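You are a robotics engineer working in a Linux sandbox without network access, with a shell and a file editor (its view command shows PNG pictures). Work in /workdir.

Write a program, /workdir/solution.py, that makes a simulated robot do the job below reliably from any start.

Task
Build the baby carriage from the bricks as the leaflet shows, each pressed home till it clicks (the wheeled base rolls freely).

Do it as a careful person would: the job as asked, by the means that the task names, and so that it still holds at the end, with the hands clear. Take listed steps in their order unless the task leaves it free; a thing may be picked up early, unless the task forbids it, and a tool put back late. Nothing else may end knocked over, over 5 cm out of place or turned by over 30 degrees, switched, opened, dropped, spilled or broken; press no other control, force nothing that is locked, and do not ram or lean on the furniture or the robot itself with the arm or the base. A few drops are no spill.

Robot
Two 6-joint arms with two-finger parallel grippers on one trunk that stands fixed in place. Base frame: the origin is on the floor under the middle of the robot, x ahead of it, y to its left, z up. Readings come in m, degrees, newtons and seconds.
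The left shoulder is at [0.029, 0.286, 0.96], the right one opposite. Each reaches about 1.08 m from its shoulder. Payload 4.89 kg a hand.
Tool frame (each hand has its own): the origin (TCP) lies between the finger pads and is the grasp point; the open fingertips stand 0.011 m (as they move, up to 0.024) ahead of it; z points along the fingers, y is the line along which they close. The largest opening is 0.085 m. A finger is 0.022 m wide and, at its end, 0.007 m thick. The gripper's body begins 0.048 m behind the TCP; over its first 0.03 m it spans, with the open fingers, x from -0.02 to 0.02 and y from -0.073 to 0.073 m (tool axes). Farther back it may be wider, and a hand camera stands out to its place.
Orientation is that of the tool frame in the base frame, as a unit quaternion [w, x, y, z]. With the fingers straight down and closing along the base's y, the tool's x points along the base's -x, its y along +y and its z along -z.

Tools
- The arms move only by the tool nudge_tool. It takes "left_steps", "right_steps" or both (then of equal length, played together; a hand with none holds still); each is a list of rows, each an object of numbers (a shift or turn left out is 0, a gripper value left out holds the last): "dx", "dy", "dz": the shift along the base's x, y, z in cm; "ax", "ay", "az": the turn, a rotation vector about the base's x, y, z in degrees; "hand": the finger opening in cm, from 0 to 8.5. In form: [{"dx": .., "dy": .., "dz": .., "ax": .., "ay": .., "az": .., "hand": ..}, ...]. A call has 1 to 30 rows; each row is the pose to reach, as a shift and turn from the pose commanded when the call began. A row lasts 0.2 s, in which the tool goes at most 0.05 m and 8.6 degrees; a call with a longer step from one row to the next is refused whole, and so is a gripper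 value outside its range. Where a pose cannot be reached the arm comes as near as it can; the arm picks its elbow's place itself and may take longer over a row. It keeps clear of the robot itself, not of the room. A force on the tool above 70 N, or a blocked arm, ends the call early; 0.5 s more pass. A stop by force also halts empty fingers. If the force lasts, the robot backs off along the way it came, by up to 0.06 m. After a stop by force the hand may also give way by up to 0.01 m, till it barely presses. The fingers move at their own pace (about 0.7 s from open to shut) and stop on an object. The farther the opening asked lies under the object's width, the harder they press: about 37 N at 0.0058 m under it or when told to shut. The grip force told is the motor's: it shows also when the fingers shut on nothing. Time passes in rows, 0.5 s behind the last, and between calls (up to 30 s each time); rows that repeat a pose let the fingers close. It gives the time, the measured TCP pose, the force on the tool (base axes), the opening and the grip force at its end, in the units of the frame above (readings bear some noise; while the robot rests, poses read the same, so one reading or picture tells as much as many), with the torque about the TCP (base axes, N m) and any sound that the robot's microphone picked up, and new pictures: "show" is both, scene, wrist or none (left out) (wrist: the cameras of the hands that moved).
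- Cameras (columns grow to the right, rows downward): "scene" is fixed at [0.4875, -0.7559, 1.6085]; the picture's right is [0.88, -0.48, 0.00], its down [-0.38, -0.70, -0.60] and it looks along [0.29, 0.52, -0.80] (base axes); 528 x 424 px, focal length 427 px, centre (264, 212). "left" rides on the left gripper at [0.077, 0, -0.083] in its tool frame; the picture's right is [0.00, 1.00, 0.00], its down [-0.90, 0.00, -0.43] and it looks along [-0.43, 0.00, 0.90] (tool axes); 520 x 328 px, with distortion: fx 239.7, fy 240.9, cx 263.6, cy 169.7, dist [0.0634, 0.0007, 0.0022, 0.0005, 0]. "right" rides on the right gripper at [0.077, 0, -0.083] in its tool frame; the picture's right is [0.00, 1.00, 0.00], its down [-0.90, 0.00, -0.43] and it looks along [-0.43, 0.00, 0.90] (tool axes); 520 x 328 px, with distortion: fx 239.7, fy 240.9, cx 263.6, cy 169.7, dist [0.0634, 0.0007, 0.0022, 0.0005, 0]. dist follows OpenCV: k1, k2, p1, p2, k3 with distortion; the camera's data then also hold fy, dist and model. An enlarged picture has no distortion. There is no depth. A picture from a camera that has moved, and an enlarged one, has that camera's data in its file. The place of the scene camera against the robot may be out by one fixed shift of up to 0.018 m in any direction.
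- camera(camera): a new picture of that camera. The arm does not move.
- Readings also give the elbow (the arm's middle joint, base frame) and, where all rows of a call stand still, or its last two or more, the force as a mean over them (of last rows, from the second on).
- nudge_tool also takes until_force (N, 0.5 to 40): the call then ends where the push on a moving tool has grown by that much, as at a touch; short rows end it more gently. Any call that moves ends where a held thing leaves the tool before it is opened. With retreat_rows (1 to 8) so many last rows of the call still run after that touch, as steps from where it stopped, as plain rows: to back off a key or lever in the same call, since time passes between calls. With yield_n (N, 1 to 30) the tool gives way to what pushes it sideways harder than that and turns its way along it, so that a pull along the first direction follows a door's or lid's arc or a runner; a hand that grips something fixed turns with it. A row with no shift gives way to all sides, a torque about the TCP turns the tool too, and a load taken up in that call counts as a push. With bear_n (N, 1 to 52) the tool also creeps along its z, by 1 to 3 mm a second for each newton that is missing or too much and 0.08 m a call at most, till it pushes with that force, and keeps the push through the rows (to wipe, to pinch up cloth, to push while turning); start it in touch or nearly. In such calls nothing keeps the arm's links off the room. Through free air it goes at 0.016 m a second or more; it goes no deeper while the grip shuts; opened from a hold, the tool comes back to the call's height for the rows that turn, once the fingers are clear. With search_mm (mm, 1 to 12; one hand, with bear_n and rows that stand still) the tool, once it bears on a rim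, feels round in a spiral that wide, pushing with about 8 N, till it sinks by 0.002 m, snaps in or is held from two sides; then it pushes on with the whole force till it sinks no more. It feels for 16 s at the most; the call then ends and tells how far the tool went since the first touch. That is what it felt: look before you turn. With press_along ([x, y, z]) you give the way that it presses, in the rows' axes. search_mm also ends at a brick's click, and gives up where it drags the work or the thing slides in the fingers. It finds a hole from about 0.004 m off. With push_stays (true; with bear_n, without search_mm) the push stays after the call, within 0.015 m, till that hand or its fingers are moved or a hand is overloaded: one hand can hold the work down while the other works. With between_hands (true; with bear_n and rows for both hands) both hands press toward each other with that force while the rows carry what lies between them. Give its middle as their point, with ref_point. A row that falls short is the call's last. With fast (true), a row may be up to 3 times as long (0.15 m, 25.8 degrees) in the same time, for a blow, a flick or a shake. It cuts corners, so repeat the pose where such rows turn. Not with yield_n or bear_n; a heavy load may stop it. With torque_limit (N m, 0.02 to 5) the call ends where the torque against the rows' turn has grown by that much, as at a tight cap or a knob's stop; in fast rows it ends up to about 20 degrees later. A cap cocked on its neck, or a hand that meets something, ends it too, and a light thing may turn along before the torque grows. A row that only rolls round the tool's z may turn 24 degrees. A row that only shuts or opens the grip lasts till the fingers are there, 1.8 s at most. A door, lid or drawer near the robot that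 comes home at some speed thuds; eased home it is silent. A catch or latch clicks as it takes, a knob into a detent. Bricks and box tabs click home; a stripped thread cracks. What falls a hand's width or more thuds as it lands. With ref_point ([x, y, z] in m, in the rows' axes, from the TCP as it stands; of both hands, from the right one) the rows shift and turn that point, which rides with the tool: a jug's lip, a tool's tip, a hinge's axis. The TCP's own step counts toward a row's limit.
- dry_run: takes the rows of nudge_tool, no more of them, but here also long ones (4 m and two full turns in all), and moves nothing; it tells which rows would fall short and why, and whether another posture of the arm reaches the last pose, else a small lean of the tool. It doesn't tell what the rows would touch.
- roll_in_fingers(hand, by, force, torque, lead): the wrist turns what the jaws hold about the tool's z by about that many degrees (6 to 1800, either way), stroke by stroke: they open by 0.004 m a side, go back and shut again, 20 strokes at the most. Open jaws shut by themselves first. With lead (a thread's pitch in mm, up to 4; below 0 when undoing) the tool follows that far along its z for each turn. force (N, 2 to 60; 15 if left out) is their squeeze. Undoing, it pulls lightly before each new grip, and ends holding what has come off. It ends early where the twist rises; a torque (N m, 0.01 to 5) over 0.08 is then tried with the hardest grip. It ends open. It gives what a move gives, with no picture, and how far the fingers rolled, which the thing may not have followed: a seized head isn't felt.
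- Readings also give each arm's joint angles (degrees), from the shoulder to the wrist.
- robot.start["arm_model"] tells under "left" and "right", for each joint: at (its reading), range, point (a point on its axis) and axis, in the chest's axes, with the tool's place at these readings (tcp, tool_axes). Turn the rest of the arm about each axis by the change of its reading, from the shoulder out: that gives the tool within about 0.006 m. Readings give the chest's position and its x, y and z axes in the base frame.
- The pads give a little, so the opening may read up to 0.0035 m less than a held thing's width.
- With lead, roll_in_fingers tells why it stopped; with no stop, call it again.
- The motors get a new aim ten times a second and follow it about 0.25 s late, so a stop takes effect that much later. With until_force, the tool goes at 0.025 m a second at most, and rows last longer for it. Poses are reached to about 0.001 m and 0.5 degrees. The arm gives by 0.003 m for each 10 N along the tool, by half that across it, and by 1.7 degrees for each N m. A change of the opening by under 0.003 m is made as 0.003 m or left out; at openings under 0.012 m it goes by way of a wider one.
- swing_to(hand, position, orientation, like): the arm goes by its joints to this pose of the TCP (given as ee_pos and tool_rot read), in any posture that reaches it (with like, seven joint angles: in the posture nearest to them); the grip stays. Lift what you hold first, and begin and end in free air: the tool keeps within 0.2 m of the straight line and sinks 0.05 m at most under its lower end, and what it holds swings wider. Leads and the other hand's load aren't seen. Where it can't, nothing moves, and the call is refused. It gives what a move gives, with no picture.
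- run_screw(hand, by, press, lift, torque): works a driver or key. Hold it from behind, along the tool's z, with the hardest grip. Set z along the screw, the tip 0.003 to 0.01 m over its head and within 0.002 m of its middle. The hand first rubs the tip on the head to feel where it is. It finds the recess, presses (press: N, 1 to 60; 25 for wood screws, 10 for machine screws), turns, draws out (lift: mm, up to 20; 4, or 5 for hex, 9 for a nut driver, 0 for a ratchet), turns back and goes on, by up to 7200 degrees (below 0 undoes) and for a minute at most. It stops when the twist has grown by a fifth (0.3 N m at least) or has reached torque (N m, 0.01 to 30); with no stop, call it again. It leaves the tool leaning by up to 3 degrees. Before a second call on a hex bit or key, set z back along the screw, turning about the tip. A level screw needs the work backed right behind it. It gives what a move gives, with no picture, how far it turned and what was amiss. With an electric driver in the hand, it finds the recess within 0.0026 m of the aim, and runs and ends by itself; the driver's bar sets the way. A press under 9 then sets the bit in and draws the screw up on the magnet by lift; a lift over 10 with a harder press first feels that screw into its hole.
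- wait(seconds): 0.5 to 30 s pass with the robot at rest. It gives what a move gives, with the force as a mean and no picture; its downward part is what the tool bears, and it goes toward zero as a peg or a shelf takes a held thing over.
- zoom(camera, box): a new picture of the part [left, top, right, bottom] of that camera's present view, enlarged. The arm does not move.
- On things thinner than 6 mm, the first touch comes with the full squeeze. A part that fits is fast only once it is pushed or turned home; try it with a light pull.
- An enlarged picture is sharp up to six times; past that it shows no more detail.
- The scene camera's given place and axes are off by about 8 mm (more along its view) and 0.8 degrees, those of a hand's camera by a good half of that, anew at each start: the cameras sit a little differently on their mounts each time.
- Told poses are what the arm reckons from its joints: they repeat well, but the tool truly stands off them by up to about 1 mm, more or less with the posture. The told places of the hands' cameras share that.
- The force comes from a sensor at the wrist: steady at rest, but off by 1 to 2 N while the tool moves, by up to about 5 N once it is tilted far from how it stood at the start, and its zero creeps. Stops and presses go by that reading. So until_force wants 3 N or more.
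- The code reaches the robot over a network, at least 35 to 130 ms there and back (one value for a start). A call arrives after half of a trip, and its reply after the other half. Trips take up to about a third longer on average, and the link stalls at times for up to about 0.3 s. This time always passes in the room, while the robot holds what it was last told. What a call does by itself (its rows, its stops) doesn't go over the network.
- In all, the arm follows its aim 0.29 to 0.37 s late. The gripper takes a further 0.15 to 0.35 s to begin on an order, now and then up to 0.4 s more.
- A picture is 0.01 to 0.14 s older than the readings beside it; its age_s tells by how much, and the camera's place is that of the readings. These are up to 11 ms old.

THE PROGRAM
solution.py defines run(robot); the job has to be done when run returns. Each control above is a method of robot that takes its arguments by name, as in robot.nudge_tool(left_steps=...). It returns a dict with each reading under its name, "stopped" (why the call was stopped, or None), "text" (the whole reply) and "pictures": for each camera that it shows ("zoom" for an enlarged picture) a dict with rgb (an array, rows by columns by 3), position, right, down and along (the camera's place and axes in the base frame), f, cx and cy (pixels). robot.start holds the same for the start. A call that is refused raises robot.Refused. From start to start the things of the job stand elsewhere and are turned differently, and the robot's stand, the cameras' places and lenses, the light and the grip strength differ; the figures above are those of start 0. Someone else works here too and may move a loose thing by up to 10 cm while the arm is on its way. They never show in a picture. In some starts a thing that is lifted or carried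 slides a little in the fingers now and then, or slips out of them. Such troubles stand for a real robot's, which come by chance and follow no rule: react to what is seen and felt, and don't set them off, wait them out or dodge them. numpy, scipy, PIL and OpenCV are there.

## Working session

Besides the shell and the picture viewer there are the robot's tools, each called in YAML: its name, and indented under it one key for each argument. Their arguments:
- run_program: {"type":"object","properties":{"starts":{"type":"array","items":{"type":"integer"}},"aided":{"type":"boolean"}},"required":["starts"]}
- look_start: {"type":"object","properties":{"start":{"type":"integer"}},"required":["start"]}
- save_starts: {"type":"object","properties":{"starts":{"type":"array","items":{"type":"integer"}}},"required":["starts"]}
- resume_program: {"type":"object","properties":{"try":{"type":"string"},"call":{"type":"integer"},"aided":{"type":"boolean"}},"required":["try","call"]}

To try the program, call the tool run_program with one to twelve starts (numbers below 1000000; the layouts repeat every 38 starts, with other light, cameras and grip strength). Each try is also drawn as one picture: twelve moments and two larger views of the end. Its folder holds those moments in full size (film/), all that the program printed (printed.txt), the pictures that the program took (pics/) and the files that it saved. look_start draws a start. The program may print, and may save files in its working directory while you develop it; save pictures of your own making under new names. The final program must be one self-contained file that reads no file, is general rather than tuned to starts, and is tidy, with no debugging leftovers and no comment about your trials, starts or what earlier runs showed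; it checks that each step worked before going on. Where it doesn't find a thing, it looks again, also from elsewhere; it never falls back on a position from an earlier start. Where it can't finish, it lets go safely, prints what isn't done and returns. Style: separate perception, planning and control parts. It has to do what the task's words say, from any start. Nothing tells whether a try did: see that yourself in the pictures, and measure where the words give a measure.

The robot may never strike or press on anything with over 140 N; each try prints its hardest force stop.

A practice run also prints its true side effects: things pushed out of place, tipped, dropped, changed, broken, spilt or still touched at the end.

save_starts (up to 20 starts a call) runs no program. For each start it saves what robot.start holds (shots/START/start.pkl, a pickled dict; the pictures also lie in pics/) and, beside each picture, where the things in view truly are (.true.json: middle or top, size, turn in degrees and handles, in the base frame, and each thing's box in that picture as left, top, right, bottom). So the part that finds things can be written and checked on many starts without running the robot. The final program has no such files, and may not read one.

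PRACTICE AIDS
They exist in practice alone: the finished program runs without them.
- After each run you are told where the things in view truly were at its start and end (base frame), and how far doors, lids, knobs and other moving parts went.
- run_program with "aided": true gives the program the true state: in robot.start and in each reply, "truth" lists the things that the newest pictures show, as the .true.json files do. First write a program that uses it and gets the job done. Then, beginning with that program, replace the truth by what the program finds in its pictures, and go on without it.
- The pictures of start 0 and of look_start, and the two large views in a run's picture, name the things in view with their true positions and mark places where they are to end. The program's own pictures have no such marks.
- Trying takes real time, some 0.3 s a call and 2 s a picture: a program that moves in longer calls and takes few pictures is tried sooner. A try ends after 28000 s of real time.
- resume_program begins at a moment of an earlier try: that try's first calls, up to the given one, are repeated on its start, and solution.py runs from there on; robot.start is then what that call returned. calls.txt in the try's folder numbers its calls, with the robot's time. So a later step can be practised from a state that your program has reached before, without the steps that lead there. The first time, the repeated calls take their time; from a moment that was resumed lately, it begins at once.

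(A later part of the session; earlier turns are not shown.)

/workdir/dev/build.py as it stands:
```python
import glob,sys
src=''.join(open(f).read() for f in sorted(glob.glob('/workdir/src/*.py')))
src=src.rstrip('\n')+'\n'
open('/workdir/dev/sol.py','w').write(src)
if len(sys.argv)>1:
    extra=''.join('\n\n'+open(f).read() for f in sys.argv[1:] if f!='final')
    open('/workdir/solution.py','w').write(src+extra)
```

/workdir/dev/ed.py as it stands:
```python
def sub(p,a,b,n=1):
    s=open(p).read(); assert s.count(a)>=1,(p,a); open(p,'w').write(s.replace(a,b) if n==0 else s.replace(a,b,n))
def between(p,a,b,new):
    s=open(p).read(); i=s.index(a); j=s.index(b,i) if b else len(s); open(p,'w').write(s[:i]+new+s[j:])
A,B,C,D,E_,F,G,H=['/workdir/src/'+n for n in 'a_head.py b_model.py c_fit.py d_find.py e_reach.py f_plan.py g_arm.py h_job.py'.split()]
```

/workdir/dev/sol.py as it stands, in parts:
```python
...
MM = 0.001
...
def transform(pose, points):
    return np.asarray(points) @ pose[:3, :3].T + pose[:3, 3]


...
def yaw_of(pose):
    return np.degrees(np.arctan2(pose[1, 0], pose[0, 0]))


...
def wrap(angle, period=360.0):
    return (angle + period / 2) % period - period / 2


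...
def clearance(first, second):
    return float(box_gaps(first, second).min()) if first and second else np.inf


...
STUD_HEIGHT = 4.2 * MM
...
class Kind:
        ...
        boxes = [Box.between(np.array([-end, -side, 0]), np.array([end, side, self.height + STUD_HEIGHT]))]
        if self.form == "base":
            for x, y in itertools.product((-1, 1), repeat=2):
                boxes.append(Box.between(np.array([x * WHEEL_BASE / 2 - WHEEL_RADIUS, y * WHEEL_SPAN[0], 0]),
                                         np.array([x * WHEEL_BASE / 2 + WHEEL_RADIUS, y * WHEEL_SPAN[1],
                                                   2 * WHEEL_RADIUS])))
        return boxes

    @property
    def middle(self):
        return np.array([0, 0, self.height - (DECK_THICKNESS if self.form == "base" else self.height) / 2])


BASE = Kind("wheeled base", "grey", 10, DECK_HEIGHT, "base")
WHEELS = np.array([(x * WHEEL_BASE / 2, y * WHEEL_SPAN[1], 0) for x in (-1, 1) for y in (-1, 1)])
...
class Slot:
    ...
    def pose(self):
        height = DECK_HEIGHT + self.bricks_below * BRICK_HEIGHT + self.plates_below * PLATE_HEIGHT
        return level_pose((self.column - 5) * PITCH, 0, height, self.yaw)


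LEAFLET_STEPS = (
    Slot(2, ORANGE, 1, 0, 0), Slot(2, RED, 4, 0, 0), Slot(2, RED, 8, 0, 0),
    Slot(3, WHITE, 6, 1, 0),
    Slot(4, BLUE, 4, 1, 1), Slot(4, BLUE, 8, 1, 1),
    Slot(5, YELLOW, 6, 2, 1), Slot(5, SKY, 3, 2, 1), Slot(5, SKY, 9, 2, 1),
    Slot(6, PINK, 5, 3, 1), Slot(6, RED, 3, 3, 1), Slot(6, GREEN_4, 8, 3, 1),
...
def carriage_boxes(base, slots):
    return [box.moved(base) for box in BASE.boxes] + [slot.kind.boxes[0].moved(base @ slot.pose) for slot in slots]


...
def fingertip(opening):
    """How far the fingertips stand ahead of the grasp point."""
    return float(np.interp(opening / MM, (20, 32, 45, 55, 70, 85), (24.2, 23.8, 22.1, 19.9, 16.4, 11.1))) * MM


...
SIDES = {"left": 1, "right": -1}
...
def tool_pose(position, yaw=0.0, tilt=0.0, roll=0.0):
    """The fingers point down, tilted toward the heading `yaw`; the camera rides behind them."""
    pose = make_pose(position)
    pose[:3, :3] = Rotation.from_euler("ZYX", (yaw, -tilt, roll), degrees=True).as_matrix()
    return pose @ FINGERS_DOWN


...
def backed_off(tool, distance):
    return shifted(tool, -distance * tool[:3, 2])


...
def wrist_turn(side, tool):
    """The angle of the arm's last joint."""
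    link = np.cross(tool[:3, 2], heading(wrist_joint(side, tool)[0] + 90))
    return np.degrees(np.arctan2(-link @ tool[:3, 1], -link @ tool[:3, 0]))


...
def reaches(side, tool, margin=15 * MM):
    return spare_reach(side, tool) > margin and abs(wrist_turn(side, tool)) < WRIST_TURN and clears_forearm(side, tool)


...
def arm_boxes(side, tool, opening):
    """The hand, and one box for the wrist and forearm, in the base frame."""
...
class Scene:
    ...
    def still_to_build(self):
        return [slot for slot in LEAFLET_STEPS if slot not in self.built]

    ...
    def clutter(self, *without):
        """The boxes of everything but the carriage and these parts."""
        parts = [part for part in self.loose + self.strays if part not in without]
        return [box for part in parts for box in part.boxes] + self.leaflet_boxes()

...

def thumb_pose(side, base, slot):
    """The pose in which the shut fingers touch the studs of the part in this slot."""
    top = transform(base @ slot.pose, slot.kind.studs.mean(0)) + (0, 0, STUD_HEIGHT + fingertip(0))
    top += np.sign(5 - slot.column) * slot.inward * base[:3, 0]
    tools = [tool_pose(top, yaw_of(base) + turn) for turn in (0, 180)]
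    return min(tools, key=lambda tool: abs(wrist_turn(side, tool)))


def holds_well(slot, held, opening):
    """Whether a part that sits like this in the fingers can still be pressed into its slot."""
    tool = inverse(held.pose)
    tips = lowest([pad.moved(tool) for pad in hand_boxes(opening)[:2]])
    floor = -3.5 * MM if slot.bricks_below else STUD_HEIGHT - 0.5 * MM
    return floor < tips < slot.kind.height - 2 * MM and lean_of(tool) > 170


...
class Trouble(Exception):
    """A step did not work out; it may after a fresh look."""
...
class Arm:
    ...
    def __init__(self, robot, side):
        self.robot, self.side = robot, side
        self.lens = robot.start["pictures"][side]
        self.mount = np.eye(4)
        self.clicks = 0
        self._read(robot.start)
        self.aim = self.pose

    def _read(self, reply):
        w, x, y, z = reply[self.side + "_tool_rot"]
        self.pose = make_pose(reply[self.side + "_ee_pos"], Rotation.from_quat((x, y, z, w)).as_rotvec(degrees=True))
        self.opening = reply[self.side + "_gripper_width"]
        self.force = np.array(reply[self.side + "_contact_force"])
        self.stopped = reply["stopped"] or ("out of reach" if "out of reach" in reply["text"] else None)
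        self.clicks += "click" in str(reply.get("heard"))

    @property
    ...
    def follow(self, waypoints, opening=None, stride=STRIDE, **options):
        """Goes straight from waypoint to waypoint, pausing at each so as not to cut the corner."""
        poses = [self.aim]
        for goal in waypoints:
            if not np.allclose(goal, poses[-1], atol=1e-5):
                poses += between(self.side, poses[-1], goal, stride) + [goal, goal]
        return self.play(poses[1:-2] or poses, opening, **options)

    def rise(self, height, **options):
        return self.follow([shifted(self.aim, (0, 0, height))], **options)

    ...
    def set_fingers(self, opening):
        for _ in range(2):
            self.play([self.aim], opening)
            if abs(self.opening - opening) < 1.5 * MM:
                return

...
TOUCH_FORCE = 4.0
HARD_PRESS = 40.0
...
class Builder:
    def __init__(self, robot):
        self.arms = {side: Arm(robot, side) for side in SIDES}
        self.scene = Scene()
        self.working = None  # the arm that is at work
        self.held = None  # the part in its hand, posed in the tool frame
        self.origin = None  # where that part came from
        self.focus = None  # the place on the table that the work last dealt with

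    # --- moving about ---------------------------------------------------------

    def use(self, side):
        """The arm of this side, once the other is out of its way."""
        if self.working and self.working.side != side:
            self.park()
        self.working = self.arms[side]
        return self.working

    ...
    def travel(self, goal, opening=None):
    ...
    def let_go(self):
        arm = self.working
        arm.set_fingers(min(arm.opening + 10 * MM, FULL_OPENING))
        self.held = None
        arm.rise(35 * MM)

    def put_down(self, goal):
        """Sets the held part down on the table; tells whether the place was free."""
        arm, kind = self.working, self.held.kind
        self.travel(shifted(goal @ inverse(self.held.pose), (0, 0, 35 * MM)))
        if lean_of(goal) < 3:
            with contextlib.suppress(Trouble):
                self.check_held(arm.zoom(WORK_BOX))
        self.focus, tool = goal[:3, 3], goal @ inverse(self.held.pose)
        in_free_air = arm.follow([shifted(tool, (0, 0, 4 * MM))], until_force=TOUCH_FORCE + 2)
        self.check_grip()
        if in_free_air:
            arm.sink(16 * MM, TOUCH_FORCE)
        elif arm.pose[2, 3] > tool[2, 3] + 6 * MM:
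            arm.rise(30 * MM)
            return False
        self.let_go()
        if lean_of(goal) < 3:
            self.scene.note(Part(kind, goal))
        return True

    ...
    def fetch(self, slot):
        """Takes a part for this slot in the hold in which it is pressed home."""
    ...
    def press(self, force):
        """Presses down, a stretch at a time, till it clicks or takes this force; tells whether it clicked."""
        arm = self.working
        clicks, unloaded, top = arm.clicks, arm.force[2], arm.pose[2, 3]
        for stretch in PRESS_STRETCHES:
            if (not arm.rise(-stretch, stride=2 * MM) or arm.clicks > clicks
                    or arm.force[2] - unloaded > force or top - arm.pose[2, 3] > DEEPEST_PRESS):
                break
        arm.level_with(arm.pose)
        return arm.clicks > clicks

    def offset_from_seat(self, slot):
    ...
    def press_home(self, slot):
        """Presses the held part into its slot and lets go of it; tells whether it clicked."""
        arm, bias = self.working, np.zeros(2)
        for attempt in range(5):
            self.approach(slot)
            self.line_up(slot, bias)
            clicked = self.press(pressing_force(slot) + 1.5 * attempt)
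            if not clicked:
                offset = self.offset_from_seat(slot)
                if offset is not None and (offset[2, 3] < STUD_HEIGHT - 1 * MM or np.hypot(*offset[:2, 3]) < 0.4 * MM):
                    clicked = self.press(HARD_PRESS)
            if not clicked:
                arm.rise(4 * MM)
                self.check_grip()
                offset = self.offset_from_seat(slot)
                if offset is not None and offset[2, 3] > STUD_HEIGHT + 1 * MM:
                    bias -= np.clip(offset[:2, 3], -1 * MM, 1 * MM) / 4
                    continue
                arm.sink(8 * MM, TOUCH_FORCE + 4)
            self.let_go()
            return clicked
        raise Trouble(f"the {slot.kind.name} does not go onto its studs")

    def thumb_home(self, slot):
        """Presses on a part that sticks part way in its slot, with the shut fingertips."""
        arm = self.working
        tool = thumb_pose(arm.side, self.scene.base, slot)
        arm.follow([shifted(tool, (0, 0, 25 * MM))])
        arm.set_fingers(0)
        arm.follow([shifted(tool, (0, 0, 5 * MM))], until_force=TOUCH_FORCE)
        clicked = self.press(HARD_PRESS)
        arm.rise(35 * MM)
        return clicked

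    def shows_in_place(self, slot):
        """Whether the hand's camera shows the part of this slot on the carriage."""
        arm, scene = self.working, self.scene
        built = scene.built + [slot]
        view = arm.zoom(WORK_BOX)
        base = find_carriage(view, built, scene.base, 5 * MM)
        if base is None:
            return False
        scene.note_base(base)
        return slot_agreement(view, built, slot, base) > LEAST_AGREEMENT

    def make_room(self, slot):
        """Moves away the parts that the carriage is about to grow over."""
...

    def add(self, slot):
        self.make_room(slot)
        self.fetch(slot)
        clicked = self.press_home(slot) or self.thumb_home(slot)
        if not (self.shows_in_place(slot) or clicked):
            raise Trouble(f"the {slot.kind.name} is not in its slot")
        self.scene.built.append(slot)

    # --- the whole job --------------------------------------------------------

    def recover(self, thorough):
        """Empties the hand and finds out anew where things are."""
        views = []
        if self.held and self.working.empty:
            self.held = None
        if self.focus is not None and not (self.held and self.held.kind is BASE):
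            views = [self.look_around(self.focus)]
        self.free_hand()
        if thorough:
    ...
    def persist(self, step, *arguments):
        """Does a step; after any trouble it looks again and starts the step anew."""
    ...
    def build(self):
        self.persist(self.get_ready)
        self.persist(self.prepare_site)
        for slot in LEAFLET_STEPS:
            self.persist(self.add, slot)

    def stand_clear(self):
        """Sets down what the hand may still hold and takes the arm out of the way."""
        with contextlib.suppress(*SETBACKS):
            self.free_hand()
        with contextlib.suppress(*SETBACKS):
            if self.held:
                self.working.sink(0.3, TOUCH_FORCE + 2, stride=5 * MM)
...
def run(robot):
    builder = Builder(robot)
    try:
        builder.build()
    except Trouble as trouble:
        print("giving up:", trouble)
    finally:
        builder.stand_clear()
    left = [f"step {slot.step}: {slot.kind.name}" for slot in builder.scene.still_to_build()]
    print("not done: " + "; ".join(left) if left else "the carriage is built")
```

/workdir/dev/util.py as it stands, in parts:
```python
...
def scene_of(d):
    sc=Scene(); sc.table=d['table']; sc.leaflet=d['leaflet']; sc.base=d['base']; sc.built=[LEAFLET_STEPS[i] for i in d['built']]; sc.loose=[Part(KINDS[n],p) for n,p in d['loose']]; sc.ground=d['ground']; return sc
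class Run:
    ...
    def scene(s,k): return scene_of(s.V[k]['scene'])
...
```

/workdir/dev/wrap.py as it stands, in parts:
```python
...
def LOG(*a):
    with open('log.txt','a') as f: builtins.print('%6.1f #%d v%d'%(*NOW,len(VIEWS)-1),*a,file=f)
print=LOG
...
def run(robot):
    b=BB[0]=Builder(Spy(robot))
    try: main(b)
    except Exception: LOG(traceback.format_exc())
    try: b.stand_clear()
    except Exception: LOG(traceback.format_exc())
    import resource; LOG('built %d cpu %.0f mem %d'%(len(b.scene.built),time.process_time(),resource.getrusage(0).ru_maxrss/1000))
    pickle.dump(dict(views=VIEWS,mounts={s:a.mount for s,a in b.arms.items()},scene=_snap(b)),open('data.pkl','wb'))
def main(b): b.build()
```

```bash
cd /workdir && python3 - <<'EOF'
import sys; sys.path.insert(0,'dev')
from ed import *
sub(G,'''        self.clicks = 0
''','''        self.joints = 0  # those heard to click home while this arm moved, less those heard to pop loose
''')
sub(G,'''        self.clicks += "click" in str(reply.get("heard"))
''','''        heard = str(reply.get("heard"))
        self.joints += heard.count("click") - heard.count("pop")
''')
between(F,'def thumb_pose(','def holds_well(','''def plan_thumb(scene, slot):
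    """An arm and the pose in which its shut fingers touch the studs of the part in this slot, or None."""
    inward = 0.0 if slot.kind.form == "slope" else np.sign(5 - slot.column) * slot.inward
    top = transform(scene.base @ slot.pose, slot.kind.studs.mean(0)) + inward * scene.base[:3, 0]
    tools = [backed_off(tool_pose(top, yaw_of(scene.base) + turn), STUD_HEIGHT + fingertip(0)) for turn in (0, 180)]
    obstacles = carriage_boxes(scene.base, [other for other in scene.built if other is not slot]) + scene.clutter()
    plans = [(side, tool) for side, tool in itertools.product(SIDES, tools)
             if reaches(side, backed_off(tool, 35 * MM), 8 * MM)
             and clearance(arm_boxes(side, backed_off(tool, 3 * MM), 0), obstacles) > 2 * MM]
    return min(plans, key=lambda plan: abs(wrist_turn(*plan)), default=None)


''')
sub(H,'''    # --- moving about -----''','''    @property
    def joints(self):
        """How many parts are home, by ear."""
        return sum(arm.joints for arm in self.arms.values())

    # --- moving about -----''')
sub(H,'''        clicks, unloaded, top = arm.clicks, arm.force[2], arm.pose[2, 3]
''','''        joints, unloaded, top = self.joints, arm.force[2], arm.pose[2, 3]
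''')
sub(H,'''or arm.clicks > clicks
''','''or self.joints > joints
''')
sub(H,'''        return arm.clicks > clicks
''','''        return self.joints > joints
''')
sub(H,'''        """Presses the held part into its slot and lets go of it; tells whether it clicked."""''','''        """Presses the held part into its slot and lets go of it."""''')
sub(H,'''            self.let_go()
            return clicked
''','''            self.let_go()
            return
''')
between(H,'    def thumb_home(','    def shows_in_place(','''    def thumb_home(self, slot):
        """Presses on the part in this slot with the shut fingertips, if they can get at it."""
        plan = plan_thumb(self.scene, slot)
        if plan is None:
            return
        print(f"pressing again on the {slot.kind.name}")
        side, tool = plan
        arm = self.use(side)
        self.travel(backed_off(tool, 25 * MM))
        arm.set_fingers(0)
        if arm.follow([backed_off(tool, 7 * MM)], until_force=TOUCH_FORCE):
            self.press(HARD_PRESS)
        arm.rise(35 * MM)

''')
between(H,'    def add(self, slot):','    # --- the whole job','''    def add(self, slot):
        self.make_room(slot)
        self.fetch(slot)
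        joints = self.joints
        self.press_home(slot)
        if self.joints <= joints:
            self.thumb_home(slot)
        if not (self.shows_in_place(slot) or self.joints > joints):
            raise Trouble(f"the {slot.kind.name} is not in its slot")
        self.scene.built.append(slot)

    def secure(self):
        """Presses on the parts, the latest first, for as long as one has popped loose and not clicked again."""
        for slot in reversed(self.scene.built):
            if self.joints < len(self.scene.built):
                self.thumb_home(slot)

''')
sub(H,'''            self.persist(self.add, slot)
''','''            self.persist(self.add, slot)
            self.persist(self.secure)

    def left_undone(self):
        left = [f"step {slot.step}: {slot.kind.name}" for slot in self.scene.still_to_build()]
        loose = len(self.scene.built) - self.joints
        return left + [f"{loose} of the joints did not click"] if loose > 0 else left
''')
sub(H,'''    left = [f"step {slot.step}: {slot.kind.name}" for slot in builder.scene.still_to_build()]
''','''    left = builder.left_undone()
''')
s=open('dev/wrap.py').read()
s=s.replace("LOG('built %d cpu %.0f mem %d'%(len(b.scene.built),","LOG('built %d joints %d cpu %.0f mem %d'%(len(b.scene.built),b.joints,")
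open('dev/wrap.py','w').write(s)
open('dev/x_short.py','w').write('''
def main(b):
    b.arms['left'].joints -= 1
    b.build()
''')
EOF
python3 dev/build.py dev/wrap.py dev/x_short.py; python3 dev/lint.py; cat > dev/t.py <<'EOF'
from util import *
R=Run('035_start93'); sc=scene_of(R.D['scene']); sc.loose=[]
for n in range(1,18):
    sc.built=list(LEAFLET_STEPS[:n])
    print(n,[(LEAFLET_STEPS.index(s),s.kind.name,p[0]) for s in reversed(sc.built) for p in [plan_thumb(sc,s)] if p])
EOF
cd dev && python3 t.py
```

```text
unused run
1 [(0, 'orange round brick', 'left')]
2 [(1, 'red 2x2 brick', 'left'), (0, 'orange round brick', 'left')]
3 [(2, 'red 2x2 brick', 'left'), (1, 'red 2x2 brick', 'left'), (0, 'orange round brick', 'left')]
4 [(3, 'white 2x6 plate', 'left'), (0, 'orange round brick', 'left')]
5 [(4, 'blue 2x4 brick', 'left')]
6 [(5, 'blue 2x4 brick', 'left'), (4, 'blue 2x4 brick', 'left')]
7 [(6, 'yellow 2x4 brick', 'left')]
8 [(7, 'light blue 2x2 brick', 'left'), (6, 'yellow 2x4 brick', 'left')]
9 [(8, 'light blue 2x2 brick', 'left'), (7, 'light blue 2x2 brick', 'left'), (6, 'yellow 2x4 brick', 'left')]
10 [(9, 'pink 2x2 plate', 'left'), (8, 'light blue 2x2 brick', 'left'), (7, 'light blue 2x2 brick', 'left')]
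11 [(10, 'red 2x2 brick', 'left'), (9, 'pink 2x2 plate', 'left'), (8, 'light blue 2x2 brick', 'left')]
12 [(11, 'green 2x4 brick', 'left'), (10, 'red 2x2 brick', 'left'), (9, 'pink 2x2 plate', 'left')]
13 [(12, 'green 2x3 brick', 'left'), (10, 'red 2x2 brick', 'left')]
14 [(13, 'green 2x2 slope', 'left'), (12, 'green 2x3 brick', 'left'), (10, 'red 2x2 brick', 'left')]
15 [(14, 'red 2x2 brick', 'left'), (13, 'green 2x2 slope', 'left'), (12, 'green 2x3 brick', 'left')]
16 [(15, 'green 2x3 slope', 'left'), (14, 'red 2x2 brick', 'left')]
17 [(16, 'black 2x4 brick', 'left'), (15, 'green 2x3 slope', 'left')]
```

run_program:
  starts: [93,104,125]
  aided: true

```text
start 93: the program ran to its end; ended at 1600 s after 1135 calls; force stops 0; side effects: none; picture: runs/038_start93/film.png
truly, at the start (base frame, m): grey wheeled base middle [0.719, 0.12, 0.758], turned -4.0 degrees; red two-by-two brick middle [0.692, -0.237, 0.752], turned 129.0 degrees; red two-by-two brick middle [0.945, -0.085, 0.752], turned -151.0 degrees; orange round brick middle [0.606, 0.25, 0.752], turned -20.0 degrees; white two-by-six building plate middle [0.846, -0.115, 0.745], turned -10.0 degrees; blue two-by-four brick middle [0.976, 0.409, 0.752], turned -101.0 degrees; blue two-by-four brick middle [0.698, 0.005, 0.752], turned -115.0 degrees; light blue two-by-two brick middle [0.708, 0.312, 0.752], turned -55.0 degrees; yellow two-by-four brick middle [0.92, 0.016, 0.752], turned -109.0 degrees; light blue two-by-two brick middle [0.846, -0.026, 0.752], turned -128.0 degrees; pink two-by-two building plate middle [0.912, 0.29, 0.745], turned -62.0 degrees; red two-by-two brick middle [0.827, 0.263, 0.752], turned -93.0 degrees; light green two-by-four brick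 middle [0.673, 0.377, 0.752], turned -165.0 degrees; red two-by-two brick middle [0.683, -0.162, 0.752], turned 108.0 degrees; light green two-by-three brick middle [0.949, 0.132, 0.752], turned 146.0 degrees; light green two-by-two sloped brick middle [0.65, -0.332, 0.752], turned -7.0 degrees
truly, at the end (base frame, m): grey wheeled base middle [0.739, 0.088, 0.758], turned -43.0 degrees; red two-by-two brick middle [0.762, 0.066, 0.848], turned 47.0 degrees; red two-by-two brick middle [0.774, 0.055, 0.867], turned 137.0 degrees; orange round brick middle [0.785, 0.044, 0.784], turned -43.0 degrees; white two-by-six building plate middle [0.727, 0.099, 0.796], turned 137.0 degrees; blue two-by-four brick middle [0.704, 0.121, 0.809], turned -43.0 degrees; blue two-by-four brick middle [0.75, 0.077, 0.809], turned 137.0 degrees; light blue two-by-two brick middle [0.762, 0.066, 0.828], turned -133.0 degrees; yellow two-by-four brick middle [0.727, 0.099, 0.829], turned -43.0 degrees; light blue two-by-two brick middle [0.692, 0.132, 0.829], turned -43.0 degrees; pink two-by-two building plate middle [0.739, 0.088, 0.841], turned -133.0 degrees; red two-by-two brick middle [0.75, 0.077, 0.784], turned -133.0 degrees; light green two-by-four brick middle [0.704, 0.121, 0.848], turned -43.0 degrees; red two-by-two brick middle [0.704, 0.121, 0.784], turned -133.0 degrees; light green two-by-three brick middle [0.721, 0.104, 0.867], turned -43.0 degrees; light green two-by-two sloped brick middle [0.692, 0.132, 0.867], turned 137.0 degrees

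start 104: the program ran to its end; ended at 1565 s after 1041 calls; force stops 0; side effects: none; picture: runs/038_start104/film.png
truly, at the start (base frame, m): grey wheeled base middle [0.894, 0.072, 0.758], turned 91.0 degrees; red two-by-two brick middle [0.785, -0.262, 0.752], turned -75.0 degrees; red two-by-two brick middle [0.966, -0.047, 0.752], turned 141.0 degrees; orange round brick middle [0.786, 0.108, 0.752], turned -84.0 degrees; white two-by-six building plate middle [0.733, -0.164, 0.745], turned -173.0 degrees; blue two-by-four brick middle [1.015, 0.359, 0.752], turned 139.0 degrees; blue two-by-four brick middle [0.957, -0.267, 0.752], turned 101.0 degrees; light blue two-by-two brick middle [0.85, 0.278, 0.752], turned 20.0 degrees; yellow two-by-four brick middle [0.775, -0.021, 0.752], turned 40.0 degrees; light blue two-by-two brick middle [0.802, -0.102, 0.752], turned 45.0 degrees; pink two-by-two building plate middle [0.873, 0.362, 0.745], turned 20.0 degrees; red two-by-two brick middle [0.855, 0.196, 0.752], turned 154.0 degrees; light green two-by-four brick middle [0.96, 0.246, 0.752], turned -150.0 degrees; red two-by-two brick middle [0.754, -0.323, 0.752], turned 163.0 degrees; light green two-by-three brick middle [1.003, 0.125, 0.752], turned -43.0 degrees; light green two-by-two sloped brick middle [0.829, -0.436, 0.752], turned -144.0 degrees
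truly, at the end (base frame, m): grey wheeled base middle [0.763, 0.046, 0.758], turned 108.0 degrees; red two-by-two brick middle [0.748, 0.092, 0.784], turned 18.0 degrees; red two-by-two brick middle [0.778, 0.001, 0.867], turned 18.0 degrees; orange round brick middle [0.782, -0.015, 0.784], turned -162.0 degrees; white two-by-six building plate middle [0.758, 0.061, 0.797], turned -72.0 degrees; blue two-by-four brick middle [0.748, 0.092, 0.809], turned -72.0 degrees; blue two-by-four brick middle [0.768, 0.031, 0.809], turned 108.0 degrees; light blue two-by-two brick middle [0.773, 0.016, 0.829], turned -72.0 degrees; yellow two-by-four brick middle [0.758, 0.061, 0.829], turned 108.0 degrees; light blue two-by-two brick middle [0.744, 0.107, 0.829], turned 108.0 degrees; pink two-by-two building plate middle [0.763, 0.046, 0.841], turned -72.0 degrees; red two-by-two brick middle [0.773, 0.016, 0.848], turned 108.0 degrees; light green two-by-four brick middle [0.749, 0.092, 0.848], turned -72.0 degrees; red two-by-two brick middle [0.767, 0.031, 0.784], turned 108.0 degrees; light green two-by-three brick middle [0.756, 0.069, 0.867], turned 108.0 degrees; light green two-by-two sloped brick middle [0.744, 0.107, 0.867], turned 108.0 degrees

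start 125: the program ran to its end; ended at 1398 s after 967 calls; force stops 0; side effects: none; picture: runs/038_start125/film.png
truly, at the start (base frame, m): grey wheeled base middle [0.789, 0.067, 0.758], turned -4.0 degrees; red two-by-two brick middle [0.66, -0.083, 0.752], turned -34.0 degrees; red two-by-two brick middle [0.789, -0.042, 0.752], turned 179.0 degrees; orange round brick middle [0.675, 0.384, 0.752], turned 168.0 degrees; white two-by-six building plate middle [0.76, -0.196, 0.745], turned -60.0 degrees; blue two-by-four brick middle [0.691, 0.187, 0.752], turned 6.0 degrees; blue two-by-four brick middle [0.633, -0.319, 0.752], turned 69.0 degrees; light blue two-by-two brick middle [0.807, 0.32, 0.752], turned -170.0 degrees; yellow two-by-four brick middle [0.914, 0.32, 0.752], turned 46.0 degrees; light blue two-by-two brick middle [0.92, -0.161, 0.752], turned 47.0 degrees; pink two-by-two building plate middle [0.85, 0.418, 0.745], turned 167.0 degrees; red two-by-two brick middle [0.777, 0.229, 0.752], turned 81.0 degrees; light green two-by-four brick middle [0.902, 0.227, 0.752], turned -115.0 degrees; red two-by-two brick middle [0.738, -0.382, 0.752], turned 72.0 degrees; light green two-by-three brick middle [0.692, 0.316, 0.752], turned -78.0 degrees; light green two-by-two sloped brick middle [0.849, -0.108, 0.752], turned -97.0 degrees
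truly, at the end (base frame, m): grey wheeled base middle [0.721, 0.038, 0.758], turned -122.0 degrees; red two-by-two brick middle [0.695, -0.003, 0.867], turned 148.0 degrees; red two-by-two brick middle [0.704, 0.011, 0.848], turned 58.0 degrees; orange round brick middle [0.686, -0.016, 0.784], turned 57.0 degrees; white two-by-six building plate middle [0.729, 0.051, 0.797], turned 58.0 degrees; blue two-by-four brick middle [0.712, 0.024, 0.809], turned -122.0 degrees; blue two-by-four brick middle [0.746, 0.078, 0.809], turned 58.0 degrees; light blue two-by-two brick middle [0.704, 0.011, 0.828], turned 58.0 degrees; yellow two-by-four brick middle [0.729, 0.051, 0.829], turned 58.0 degrees; light blue two-by-two brick middle [0.755, 0.092, 0.829], turned 58.0 degrees; pink two-by-two building plate middle [0.721, 0.038, 0.841], turned 57.0 degrees; red two-by-two brick middle [0.712, 0.024, 0.784], turned -33.0 degrees; light green two-by-four brick middle [0.747, 0.078, 0.848], turned -122.0 degrees; red two-by-two brick middle [0.746, 0.078, 0.784], turned 148.0 degrees; light green two-by-three brick middle [0.734, 0.058, 0.867], turned 58.0 degrees; light green two-by-two sloped brick middle [0.755, 0.092, 0.867], turned 58.0 degrees
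```

```bash
cd /workdir; for d in runs/038_*; do echo == $d; grep -c thumb $d/log.txt; grep -c "pressing again" $d/log.txt; grep -h "FAIL\|trouble\|built\|looking\|standing\|drawing\|shifting\|NOT\|thumb True" $d/log.txt | cut -c1-170; grep -h "heard" $d/moves.txt | grep -v "heard: click'" | cut -c1-200; done
```

```text
== runs/038_start104
39
39
1265.4 #837 v102   thumb True
1564.9 #1041 v117 built 17 joints 16 cpu 72 mem 310
1249.0 #829 r 1 [0.   0.   0.   0.   0.   0.   4.17]  [0.7453, 0.1013, 0.8857] F [0.4, 0.1, -0.7] w 0.0425 0.2 ['heard: pop']
== runs/038_start125
38
38
 687.1 #463 v67   press r light blue 2x2 brick 23.6 FAIL [ 0.28 -0.14  4.63 -0.18 -0.07  0.15] low [ 0.34 -0.49  2.35] stop False
1187.6 #817 v95   press r red 2x2 brick 22.0 FAIL [ 0.35  0.05  4.65  0.22 -0.41  0.54] low [-0.05  0.8   1.74] stop False
1398.2 #967 v108 built 17 joints 16 cpu 72 mem 321
== runs/038_start93
38
38
  98.7 #57 v25 looking for: black 2x4 brick
 664.9 #441 v75 trouble: the fingers did not close on the yellow 2x4 brick
1362.0 #959 v122   press r red 2x2 brick 22.0 FAIL [-0.46 -0.33  6.05  0.38 -0.64  0.63] low [-0.07 -0.07  3.32] stop False
1544.5 #1092 v136   press l black 2x4 brick 23.6 FAIL [-0.1   0.25  5.53  0.51  0.11  0.29] low [-0.57  0.48  3.43] stop False
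1599.6 #1135 v141 built 17 joints 16 cpu 89 mem 383
```

```bash
cd /workdir && head -12 runs/038_start93/log.txt | cut -c1-170; head -5 runs/026_start93/log.txt | cut -c1-170; head -5 runs/035_start106/log.txt| cut -c1-170; cat src/d_find.py
```

```text
  98.7 #57 v25 looking for: black 2x4 brick
 120.5 #69 v30    stray black 2x4 brick 5 at [1000.45  671.08  750.11] fit [945.11 701.31 760.05] lean 104 low 2.3 score -0.05
 144.4 #78 v33    stray black 2x4 brick 3 at [1140.11 -711.89  750.11] fit [1126.85 -757.55  785.95] lean 30 low 22.4 score 0.07
 168.5 #89 v38    stray black 2x4 brick 5 at [703.35 237.5  750.11] fit [701.14 237.87 749.59] lean 0 low -0.2 score 0.22
 179.5 #91 v39 moving the wheeled base
 229.0 #127 v45   press l orange round brick 23.6 OK [-0.07 -0.41  5.43  0.12 -0.09  0.28] low [ 0.08 -0.01 -0.66] stop False
 231.4 #130 v46 pressing again on the orange round brick
 245.0 #140 v46   thumb False
 268.0 #158 v49   press l red 2x2 brick 23.6 OK [0.37 0.06 5.34 0.19 0.02 0.05] low [ 0.24 -0.01  0.24] stop False
 270.4 #161 v50 pressing again on the red 2x2 brick
 283.5 #171 v50   thumb False
 284.6 #172 v50 pressing again on the orange round brick
 106.1 #57 v25 looking for: black 2x4 brick
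 122.7 #66 v29    stray black 2x4 brick 4 at [1000.96  671.2   750.16] fit [941.8  695.87 765.63] lean 77 low 7.6 score -0.11
 146.6 #77 v34    stray black 2x4 brick 5 at [703.38 237.6  750.16] fit [700.98 238.03 749.89] lean 0 low -0.1 score 0.21
 162.8 #80 v35 trouble: something new lies on the building site
 173.0 #82 v36 moving the wheeled base
  83.7 #65 v33 trouble: the camera could not be checked
 211.5 #137 v66 moving the wheeled base
 267.4 #173 v71   press l orange round brick 23.6 OK [ 0.45  0.05  5.34  0.13  0.27 -0.08] low [-0.17  0.44 -0.96] stop False
 300.9 #199 v76   press l red 2x2 brick 23.6 OK [ 0.26  0.24  5.41 -0.02  0.13  0.49] low [-0.51 -0.08  0.2 ] stop False
 335.9 #223 v80   press r red 2x2 brick 23.6 OK [-0.21 -0.32  5.16  0.14 -0.08 -0.43] low [ 0.19 -0.21 -0.73] stop False


# =============================================================================
# Perception: finding parts and the leaflet
# =============================================================================

# The stretch of (redness, blueness) that each colour covers, with the table's colour at zero.
HUES = {
    "table": ((-0.008, 0.000), (0.015, -0.040)),
    "neutral": ((-0.020, 0.026), (-0.040, 0.070)),
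    "green": ((-0.060, -0.080), (-0.150, -0.220)),
    "yellow": ((0.050, -0.100), (0.150, -0.270)),
    "orange": ((0.085, -0.075), (0.350, -0.250)),
    "red": ((0.085, -0.030), (0.600, -0.200)),
    "pink": ((0.060, 0.045), (0.200, 0.005)),
    "sky": ((-0.090, 0.080), (-0.150, 0.180)),
    "blue": ((-0.070, 0.170), (-0.140, 0.330)),
}
CHART_STEP = 2 * MM
LEAST_AGREEMENT = 0.5
LEAST_STUD_AGREEMENT = 0.36
FAINTNESS_OF_BLACK = 0.09
GRID_STEPS = [(columns, rows) for columns in range(-6, 7) for rows in range(-2, 3)
              if abs(columns) <= 1 or rows == 0]


@dataclass(eq=False)
class Part:
    kind: Kind
    pose: np.ndarray
    evidence: float = 0.0

    @property
    def centre(self):
        return transform(self.pose, self.kind.middle)

    @property
    def corners(self):
        return transform(self.pose, self.kind.corners)

    @property
    def boxes(self):
        return [box.moved(self.pose) for box in self.kind.boxes]


def table_colour(rgb):
    """The bright, warm colour that fills most of the picture."""
    pixels = rgb[::3, ::3].reshape(-1, 3) + 1.0
    green, blue = pixels[:, 1] / pixels[:, 0], pixels[:, 2] / pixels[:, 0]
    warm = (green > 0.62) & (green < 1.1) & (blue > 0.58 * green) & (blue < 0.97 * green)
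    if warm.sum() < 50:
        return np.median(pixels, 0)
    warm &= pixels[:, 1] >= np.percentile(pixels[warm, 1], 35)
    return np.median(pixels[warm & (np.abs(blue - np.percentile(blue[warm], 35, method="nearest")) < 0.06)], 0)


def colour_maps(view):
    """For each colour of a part, how well each pixel has it, from 0 to 1."""
    relative = view.smooth / table_colour(view.smooth).astype(np.float32) + 0.08
    total = relative.sum(2)
    light = np.log(total / 3)
    redness = (relative[..., 0] - relative[..., 1]) / total
    blueness = relative[..., 2] / total - 1 / 3 - 0.05 * np.clip(light, -0.3, 0.5)
    distances = []
    for (x0, y0), (x1, y1) in HUES.values():
        x, y, dx, dy = redness - x0, 2 * (blueness - y0), x1 - x0, 2 * (y1 - y0)
        share = np.clip((x * dx + y * dy) / (dx * dx + dy * dy), 0, 1)
        distances.append(np.hypot(x - share * dx, y - share * dy))
    slack = np.maximum(0.3 * (np.hypot(redness, 2 * blueness) - 0.12), 1e-4)
    maps = dict(zip(HUES, np.clip(1 - (distances - np.min(distances, 0)) / slack, 0, 1)))
    dark = maps["table"] * (light < -1.1)
    maps["sky"], maps["blue"] = (np.maximum(maps["sky"], maps["blue"] * (light > -0.55)),
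                                 np.maximum(maps["blue"], maps["sky"] * (light < -0.55)))
    maps["white"] = maps["neutral"] * (light > -0.45)
    maps["grey"] = np.maximum(maps["neutral"], dark)
    maps["black"] = np.maximum(maps["neutral"] * (light < -0.5), dark)
    return maps


def outline_mask(view, corners):
    """The pixels within the outline of a convex thing."""
    inside = np.zeros(view.size[::-1], np.uint8)
    pixels = np.clip(view.project(corners), -10000, 10000)
    return cv2.fillConvexPoly(inside, cv2.convexHull(pixels.astype(np.int32)), 1) > 0


def open_ground(view, screens=()):
    """The pixels that show neither the hand nor one of these convex things, each given by its corners."""
    hand = [box.moved(view.tool).corners() for box in hand_boxes(view.opening)[:8]]
    return ~np.any([outline_mask(view, corners) for corners in hand + list(screens)], 0)


def chart(view, values, low, high, level, step):
    """A per-pixel map redrawn on a level rectangle, rows along y; zero where the view shows nothing."""
    x, y = np.meshgrid(np.arange(low[0], high[0], step), np.arange(low[1], high[1], step))
    pixels = view.project(np.dstack([x, y, np.full_like(x, level)])).astype(np.float32)
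    return cv2.remap(values.astype(np.float32), np.clip(pixels, -9, 9999), None, cv2.INTER_LINEAR)


def outline_stencil(view, corners, centre, radius):
    """Weights that reward the outline of these corners, as seen on a chart at `centre`, and bare ground round it."""
    flat = (view.on_level(view.project(corners), centre[2]) - centre)[:, :2] / CHART_STEP + radius
    inside = np.zeros((2 * radius + 1,) * 2, np.uint8)
    cv2.fillConvexPoly(inside, cv2.convexHull((flat * 16).astype(np.int32)), 1, shift=4)
    rim = cv2.dilate(inside, np.ones((5, 5), np.uint8)) - inside
    return ((inside - 0.5 * rim) / max(inside.sum(), 1)).astype(np.float32)


def outline_matches(view, mask, free, kind, table):
    """Rough poses at which patches of the mask have the outline of an upright part."""
    corners = kind.corners
    level = table + (corners[:, 2].min() + corners[:, 2].max()) / 2
    radius = int((np.linalg.norm(corners[:, :2], axis=1).max() + 25 * MM) / CHART_STEP)
    area = np.ptp(corners[:, 0]) * np.ptp(corners[:, 1])
    patches = cv2.morphologyEx((mask & free).astype(np.uint8), cv2.MORPH_OPEN, np.ones((3, 3), np.uint8))
    values = np.where(mask, 1.0, -1.0) * free
    for outline in cv2.findContours(patches, cv2.RETR_EXTERNAL, cv2.CHAIN_APPROX_SIMPLE)[0]:
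        ground = view.on_level(outline[:, 0], level)
        low, high = ground.min(0), ground.max(0)
        share = cv2.contourArea(ground[:, :2].astype(np.float32)) / area
        if share < 0.3 or (high - low).max() > 0.45 or low[0] > WORK_AREA[1] or high[0] < WORK_AREA[0]:
            continue
        centre = (low + high) / 2
        drawn = chart(view, values, low - radius * CHART_STEP, high + (radius + 1) * CHART_STEP, level, CHART_STEP)
        yaws = np.arange(0, 180, 6)
        scores = np.array([cv2.matchTemplate(drawn, outline_stencil(
            view, transform(level_pose(*centre[:2], table, yaw), corners), centre, radius), cv2.TM_CCORR)
            for yaw in yaws])
        yield from peak_poses(scores, yaws, low, table, kind, min(4, 1 + int(share / 1.5)), 0.25)


def peak_poses(scores, yaws, low, table, kind, most, least_score):
    """The level poses at the highest peaks of a stack of charts, one chart for each yaw."""
    near = int(0.8 * kind.width / CHART_STEP)
    for _ in range(most):
        turn, row, column = np.unravel_index(scores.argmax(), scores.shape)
        if scores[turn, row, column] < least_score:
            return
        yield level_pose(low[0] + column * CHART_STEP, low[1] + row * CHART_STEP, table, yaws[turn])
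        scores[:, max(row - near, 0):row + near + 1, max(column - near, 0):column + near + 1] = -1


def stud_chart(view, free, low, high, level):
    """A level chart that is near 1 where the top of a stud shows, below 0 on other ground and 0 out of sight."""
    step = CHART_STEP / 2
    field = direction_field(chart(view, view.smooth, low, high, level, step), 0.5)
    x, y = np.meshgrid(span(6 * MM, step), span(6 * MM, step))
    ring = np.abs(np.hypot(x, y) - (STUD_RADIUS + HOLE_RADIUS) / 2) < 1.5 * MM
    angle = 2 * np.arctan2(y, x)
    rounds = sum(cv2.filter2D(field[..., axis], -1, wave(angle) * ring / ring.sum())
                 for axis, wave in enumerate((np.cos, np.sin)))
    spread = cv2.dilate(rounds, np.ones((5, 5), np.uint8))
    return (np.clip((spread - 0.25) / 0.3, -0.5, 1) * chart(view, free, low, high, level, step))[::2, ::2]


def stud_matches(view, free, kind, table):
    """Rough poses at which the view shows the studs of an upright part, whatever its colour."""
    level = table + kind.height + STUD_HEIGHT
    ground = view.on_level(np.array(list(itertools.product((0, 1), repeat=2))) * view.size, level)
    low = np.maximum(ground.min(0)[:2], (WORK_AREA[0], -WORK_AREA[2]))
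    high = np.minimum(ground.max(0)[:2], WORK_AREA[1:])
    if (high - low).min() < kind.width:
        return
    drawn = stud_chart(view, free, low, high, level).astype(np.float32)
    own = {tuple(stud) for stud in np.rint(kind.studs[:, :2] / MM)}
    round_about = {(x + dx * PITCH / MM, y + dy * PITCH / MM) for x, y in own
                   for dx, dy in ((1, 0), (-1, 0), (0, 1), (0, -1))} - own
    places = np.array([(x, y, 0) for x, y in [*own, *round_about]]) * MM
    weights = np.r_[np.ones(len(own)), np.full(len(round_about), -0.3)] / len(own)
    radius = int(np.linalg.norm(places, axis=1).max() / CHART_STEP) + 1
    yaws, scores = np.arange(0, 180, 3), []
    for yaw in yaws:
        cells = np.rint(transform(level_pose(0, 0, 0, yaw), places) / CHART_STEP).astype(int) + radius
        stencil = np.zeros((2 * radius + 1,) * 2, np.float32)
        stencil[cells[:, 1], cells[:, 0]] = weights
        scores.append(cv2.filter2D(drawn, -1, stencil, borderType=cv2.BORDER_CONSTANT))
    for pose in peak_poses(np.array(scores), yaws, low, table, kind, 1 if kind is BASE else 4, 0.4):
        yield from (pose @ level_pose(columns * PITCH, 0, 0) for columns in (0, -1, 1))


def upper_edges(frame, pose):
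    """The edges of a wireframe at this pose that show from above, however it is turned."""
    heights = transform(pose, frame.points)[:, 2]
    overhead = transform(inverse(pose), pose[:3, 3] + (0, 0, 1.0))
    level = np.abs(frame.tangents @ pose[2, :3]) < 0.9
    return frame.only((heights > heights.min() + 1 * MM) & level & ~hidden(frame.points, overhead, frame.solids))


def level_shifts(limit, step):
    return [(x, y, 0) for x in span(limit, step) for y in span(limit, step)]


def yaw_turns(yaws):
    return [(0, 0, yaw) for yaw in yaws]


def lock_part(view, kind, rough, height_known=True):
    """The part near a rough pose, with the evidence for it, or None."""
    yaws = span(9, 1.5) if kind.length > 1.7 * kind.width else np.arange(0, kind.symmetry, 5)
    poses = poses_about(rough, level_shifts(6 * MM, 1.5 * MM), yaw_turns(yaws), kind.middle)
    pose = best_pose(view, upper_edges(kind.wireframe, rough), poses, 1.5 * MM, 200)
    frame = visible_part(view, kind.wireframe, pose)
    if len(frame.points) < 30:
        return None
    sight = (pose[:3, 3] - view.eye) / (pose[2, 3] - view.eye[2])
    shifts = [depth * sight + shift for depth in span(0 if height_known else 12 * MM, 4 * MM)
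              for shift in level_shifts(1.5 * MM, 0.75 * MM)]
    pose = best_pose(view, frame, poses_about(pose, shifts, yaw_turns((-1, 0, 1)), kind.middle), 1 * MM, 300)
    pose = refine(view, frame, pose, LEVEL if height_known else UPRIGHT)
    score, stud_score = agreement(view, frame, pose), agreement(view, frame.only(frame.on_stud), pose)
    allowance = FAINTNESS_OF_BLACK if kind.colour == "black" else 0.0
    if (score < LEAST_AGREEMENT - allowance or stud_score < LEAST_STUD_AGREEMENT - allowance
            or view.inside(view.project(transform(pose, kind.wireframe.points))).mean() < 0.6):
        return None
    return Part(kind, pose, (score - 0.4) * len(frame.points))


def mean_over(view, values, part):
    """The mean of a per-pixel map within the part's outline."""
    inside = outline_mask(view, part.corners)
    return values[inside].sum() / max(inside.sum(), 1)


def sight_parts(view, kinds, table, screens=(), height_known=True):
    """Every reading of the view as a part of one of these kinds; readings may overlap."""
    colours, free = colour_maps(view), open_ground(view, screens)
    parts = []
    for kind in kinds:
        mask, roughs = colours[kind.colour] > 0, []
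        if kind.colour in ("grey", "white", "black"):
            roughs += stud_matches(view, free, kind, table)
        if kind is not BASE:
            roughs += outline_matches(view, mask, free, kind, table)
        for rough in roughs:
            part = mean_over(view, mask, Part(kind, rough)) > 0.3 and lock_part(view, kind, rough, height_known)
            if part:
                part.evidence *= 0.5 + mean_over(view, colours[kind.colour], part) / 2
                parts.append(part)
    return parts


def overlap(first, second):
    return clearance(first.boxes[:1], second.boxes[:1]) < -6 * MM


def best_readings(parts):
    """Of readings that overlap, those with the most evidence."""
    chosen = []
    for part in sorted(parts, key=lambda part: -part.evidence):
        if not any(overlap(part, other) for other in chosen):
            chosen.append(part)
    return chosen


def find_base(views, table, screens=()):
    """The pose of the bare base, wherever these views show it, or None."""
    readings = [(view, part) for view in views for part in sight_parts(view, [BASE], table, screens)]
    if not readings:
        return None
    view, part = max(readings, key=lambda reading: reading[1].evidence)
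    return find_carriage(view, (), part.pose, 2 * MM, may_have_moved=True)


def find_leaflet(views, table):
    """The pose of the leaflet's foot, from its outline and its printed frame, or None."""
    def best(poses, frame, slack):
        scores = sum(pose_scores(view, frame, poses, slack * view.scale_at(poses[0, :3, 3])) for view in views)
        return poses[scores.argmax()], scores.max() / len(frame.points)

    outline = leaflet_wireframe()
    foot = outline.only(np.abs(outline.tangents[:, 1]) > 0.9).only(slice(None, None, 3))
    shifts = [(x, y, 0) for x in span(0.16, 4 * MM) for y in span(0.36, 0.09)]
    pose, _ = best(poses_about(level_pose(1.02, 0, table), shifts, yaw_turns(span(36, 1.5))), foot, 2 * MM)
    shifts = [x * pose[:3, 0] + y * pose[:3, 1] for x in span(21 * MM, 3 * MM) for y in span(0.18, 3 * MM)]
    pose, _ = best(poses_about(pose, shifts, yaw_turns(span(2, 1))), outline, 2 * MM)
    pose, score = best(poses_about(pose, level_shifts(12 * MM, 1.5 * MM), yaw_turns(span(1, 0.5))), outline, 1 * MM)
    return pose if score > 0.25 else None


def find_held(view, kind, expected, screens=()):
    """The pose of the part between the fingers, which may have slid from where it is expected, or None."""
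    axes = view.tool[:3, :3]

    def settle(pose):
        for _ in range(2):
            frame = visible_part(view, kind.wireframe, pose, screens)
            pose = refine(view, frame, pose, GRIPPED, axes=axes)
        return pose, agreement(view, frame, pose)

    shifts = [axes @ (x, 0, z) for x in span(10 * MM, 1 * MM) for z in span(8 * MM, 1 * MM)]
    pivot = transform(inverse(expected) @ view.tool, (0, 0, 12 * MM))
    poses = poses_about(expected, shifts, np.outer(span(18, 3), axes[:, 1]), pivot)
    in_sight = visible_part(view, kind.wireframe, expected, screens)
    slid, slid_score = settle(best_pose(view, in_sight, poses, 1 * MM, 250))
    firm, firm_score = settle(expected)
    if max(slid_score, firm_score) < LEAST_AGREEMENT:
        return None
    return slid if slid_score > firm_score + 0.06 else firm


def wheel_contrast(view, base, screens):
    """How much darker the picture is at the wheels of a base at this pose than just before and behind them."""
    def brightness(offsets):
        points = transform(base, [(x + offset * MM, 0.93 * y, WHEEL_RADIUS)
                                  for x, y, _ in WHEELS for offset in offsets])
        pixels = view.project(points)
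        x, y = pixels[view.inside(pixels) & ~hidden(points, view.eye, screens)].astype(int).T
        return view.smooth[y, x].mean() if len(x) >= len(offsets) else np.nan

    beside, at_wheels = brightness((-26, -23, -20, 20, 23, 26)), brightness((-10, -6, -2, 2, 6, 10))
    return float(np.nan_to_num((beside - at_wheels) / (beside + at_wheels + 1), nan=0.35))


def find_carriage(view, built, expected, slack, screens=(), may_have_moved=False):
    """The pose of the base with these slots filled, near where it is expected, or None.

    Its studs look alike in every row and column, so its outline and wheels tell how far it has moved.
    """
    whole = carriage_wireframe(tuple(built))

    def lock(rough, slack):
        frame = visible_part(view, whole, rough, screens)
        if len(frame.points) < 100:
            return rough
        poses = poses_about(rough, level_shifts(slack, 1 * MM), yaw_turns(span(slack / MM * 0.7, 1)))
        return refine(view, frame, best_pose(view, frame, poses, 1 * MM), LEVEL)

    def evidence(base):
        frame = visible_part(view, whole, base, screens)
        return ((agreement(view, frame, base) - 0.45) * len(frame.points)
                + 200 * wheel_contrast(view, base, tuple(screens) + view.hand_solids()))

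    pose = lock(expected, slack)
    for _ in range(4 * may_have_moved):
        rival = max((pose @ level_pose(columns * PITCH, rows * PITCH, 0) for columns, rows in GRID_STEPS), key=evidence)
        if evidence(rival) < evidence(pose) + 25:
            break
        pose = lock(rival, 3 * MM)
    frame = visible_part(view, whole, pose, screens)
    pose = refine(view, frame, pose, FREE)
    return pose if len(frame.points) > 100 and agreement(view, frame, pose) > LEAST_AGREEMENT else None


def slot_agreement(view, built, slot, base):
    """How well the view shows the part of this slot, one of those built, in its place."""
    screens = carriage_wireframe(tuple(other for other in built if other is not slot)).moved(base).solids
    frame = visible_part(view, slot.kind.wireframe, base @ slot.pose, screens)
    return agreement(view, frame, base @ slot.pose)


def search_carriage(view, built, last, screens=()):
    """The pose of a carriage that is up to 13 cm from where it last stood, found by its colours, or None."""
    colours = colour_maps(view)
    poses = poses_about(last, level_shifts(0.13, 6 * MM), yaw_turns(span(90, 5)))
    members = [(BASE, np.eye(4))] + [(slot.kind, slot.pose) for slot in built]
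    solids = carriage_wireframe(tuple(built)).solids[:len(members)]
    scores = np.zeros(len(poses))
    for kind, pose in members:
        tops, likeness = transform(pose, kind.studs), cv2.blur(colours[kind.colour].astype(np.float32), (5, 5))
        for top in tops[~hidden(tops + (0, 0, 1 * MM), np.array([0, 0, 10.0]), solids)]:
            pixels = view.project(poses[:, :3, :3] @ top + poses[:, :3, 3])
            x, y = np.clip(pixels, 0, view.size - 1).astype(int).T
            scores += likeness[y, x] * view.inside(pixels) * (1 if kind is BASE else 3)
    for _ in range(6):
        rough = poses[scores.argmax()]
        pose = find_carriage(view, built, rough, PITCH / 2, screens, may_have_moved=True)
        if pose is not None:
            return pose
        scores[np.linalg.norm(poses - rough, axis=1)[:, [0, 3]] @ (0.1, 1) < 0.02] = 0
    return None


def nearest_turn(kind, pose, like):
    """Of the poses in which the part looks the same as in this one, the one turned most like another."""
    turns = [pose @ level_pose(0, 0, 0, turn) for turn in range(0, 360, kind.symmetry)]
    return max(turns, key=lambda turned: np.trace(turned[:3, :3].T @ like[:3, :3]))


def same_part(part, readings, distance):
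    """The nearest reading of the part's kind within this distance, turned like the part, or None."""
    found = min((other for other in readings if other.kind is part.kind), default=None,
                key=lambda other: flat_distance(other.pose, part.pose))
    if found is None or flat_distance(found.pose, part.pose) > distance:
        return None
    found.pose = nearest_turn(part.kind, found.pose, part.pose)
    return found


def sight_loose(view, scene, screens=()):
    """The readings of a view as parts that are still wanted and lie clear of the carriage."""
    kinds = dict.fromkeys(slot.kind for slot in scene.still_to_build())
    return [part for part in sight_parts(view, kinds, scene.table, scene.screens() + list(screens))
            if clearance(part.boxes, scene.carriage() + scene.leaflet_boxes()) > -5 * MM]


def update_loose(view, scene, screens=()):
    """Brings the scene's loose parts up to date as far as the view shows them."""
    free = open_ground(view, scene.screens() + list(screens))

    def in_sight(part):
        return view.inside(view.project(part.corners), 2).all() and mean_over(view, free, part) > 0.7

    unseen = [part for part in scene.loose if not in_sight(part)]
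    readings = sight_loose(view, scene, screens)
    for part in scene.loose:
        if part not in unseen and not same_part(part, readings, 5 * MM):
            readings += filter(None, [lock_part(view, part.kind, part.pose)])
    seen = [part for part in best_readings(readings)
            if in_sight(part) or view.inside(view.project(part.corners)).all()
            and not any(overlap(part, other) for other in unseen)]
    scene.loose = seen + [part for part in unseen if not any(overlap(part, other) for other in seen)]
```

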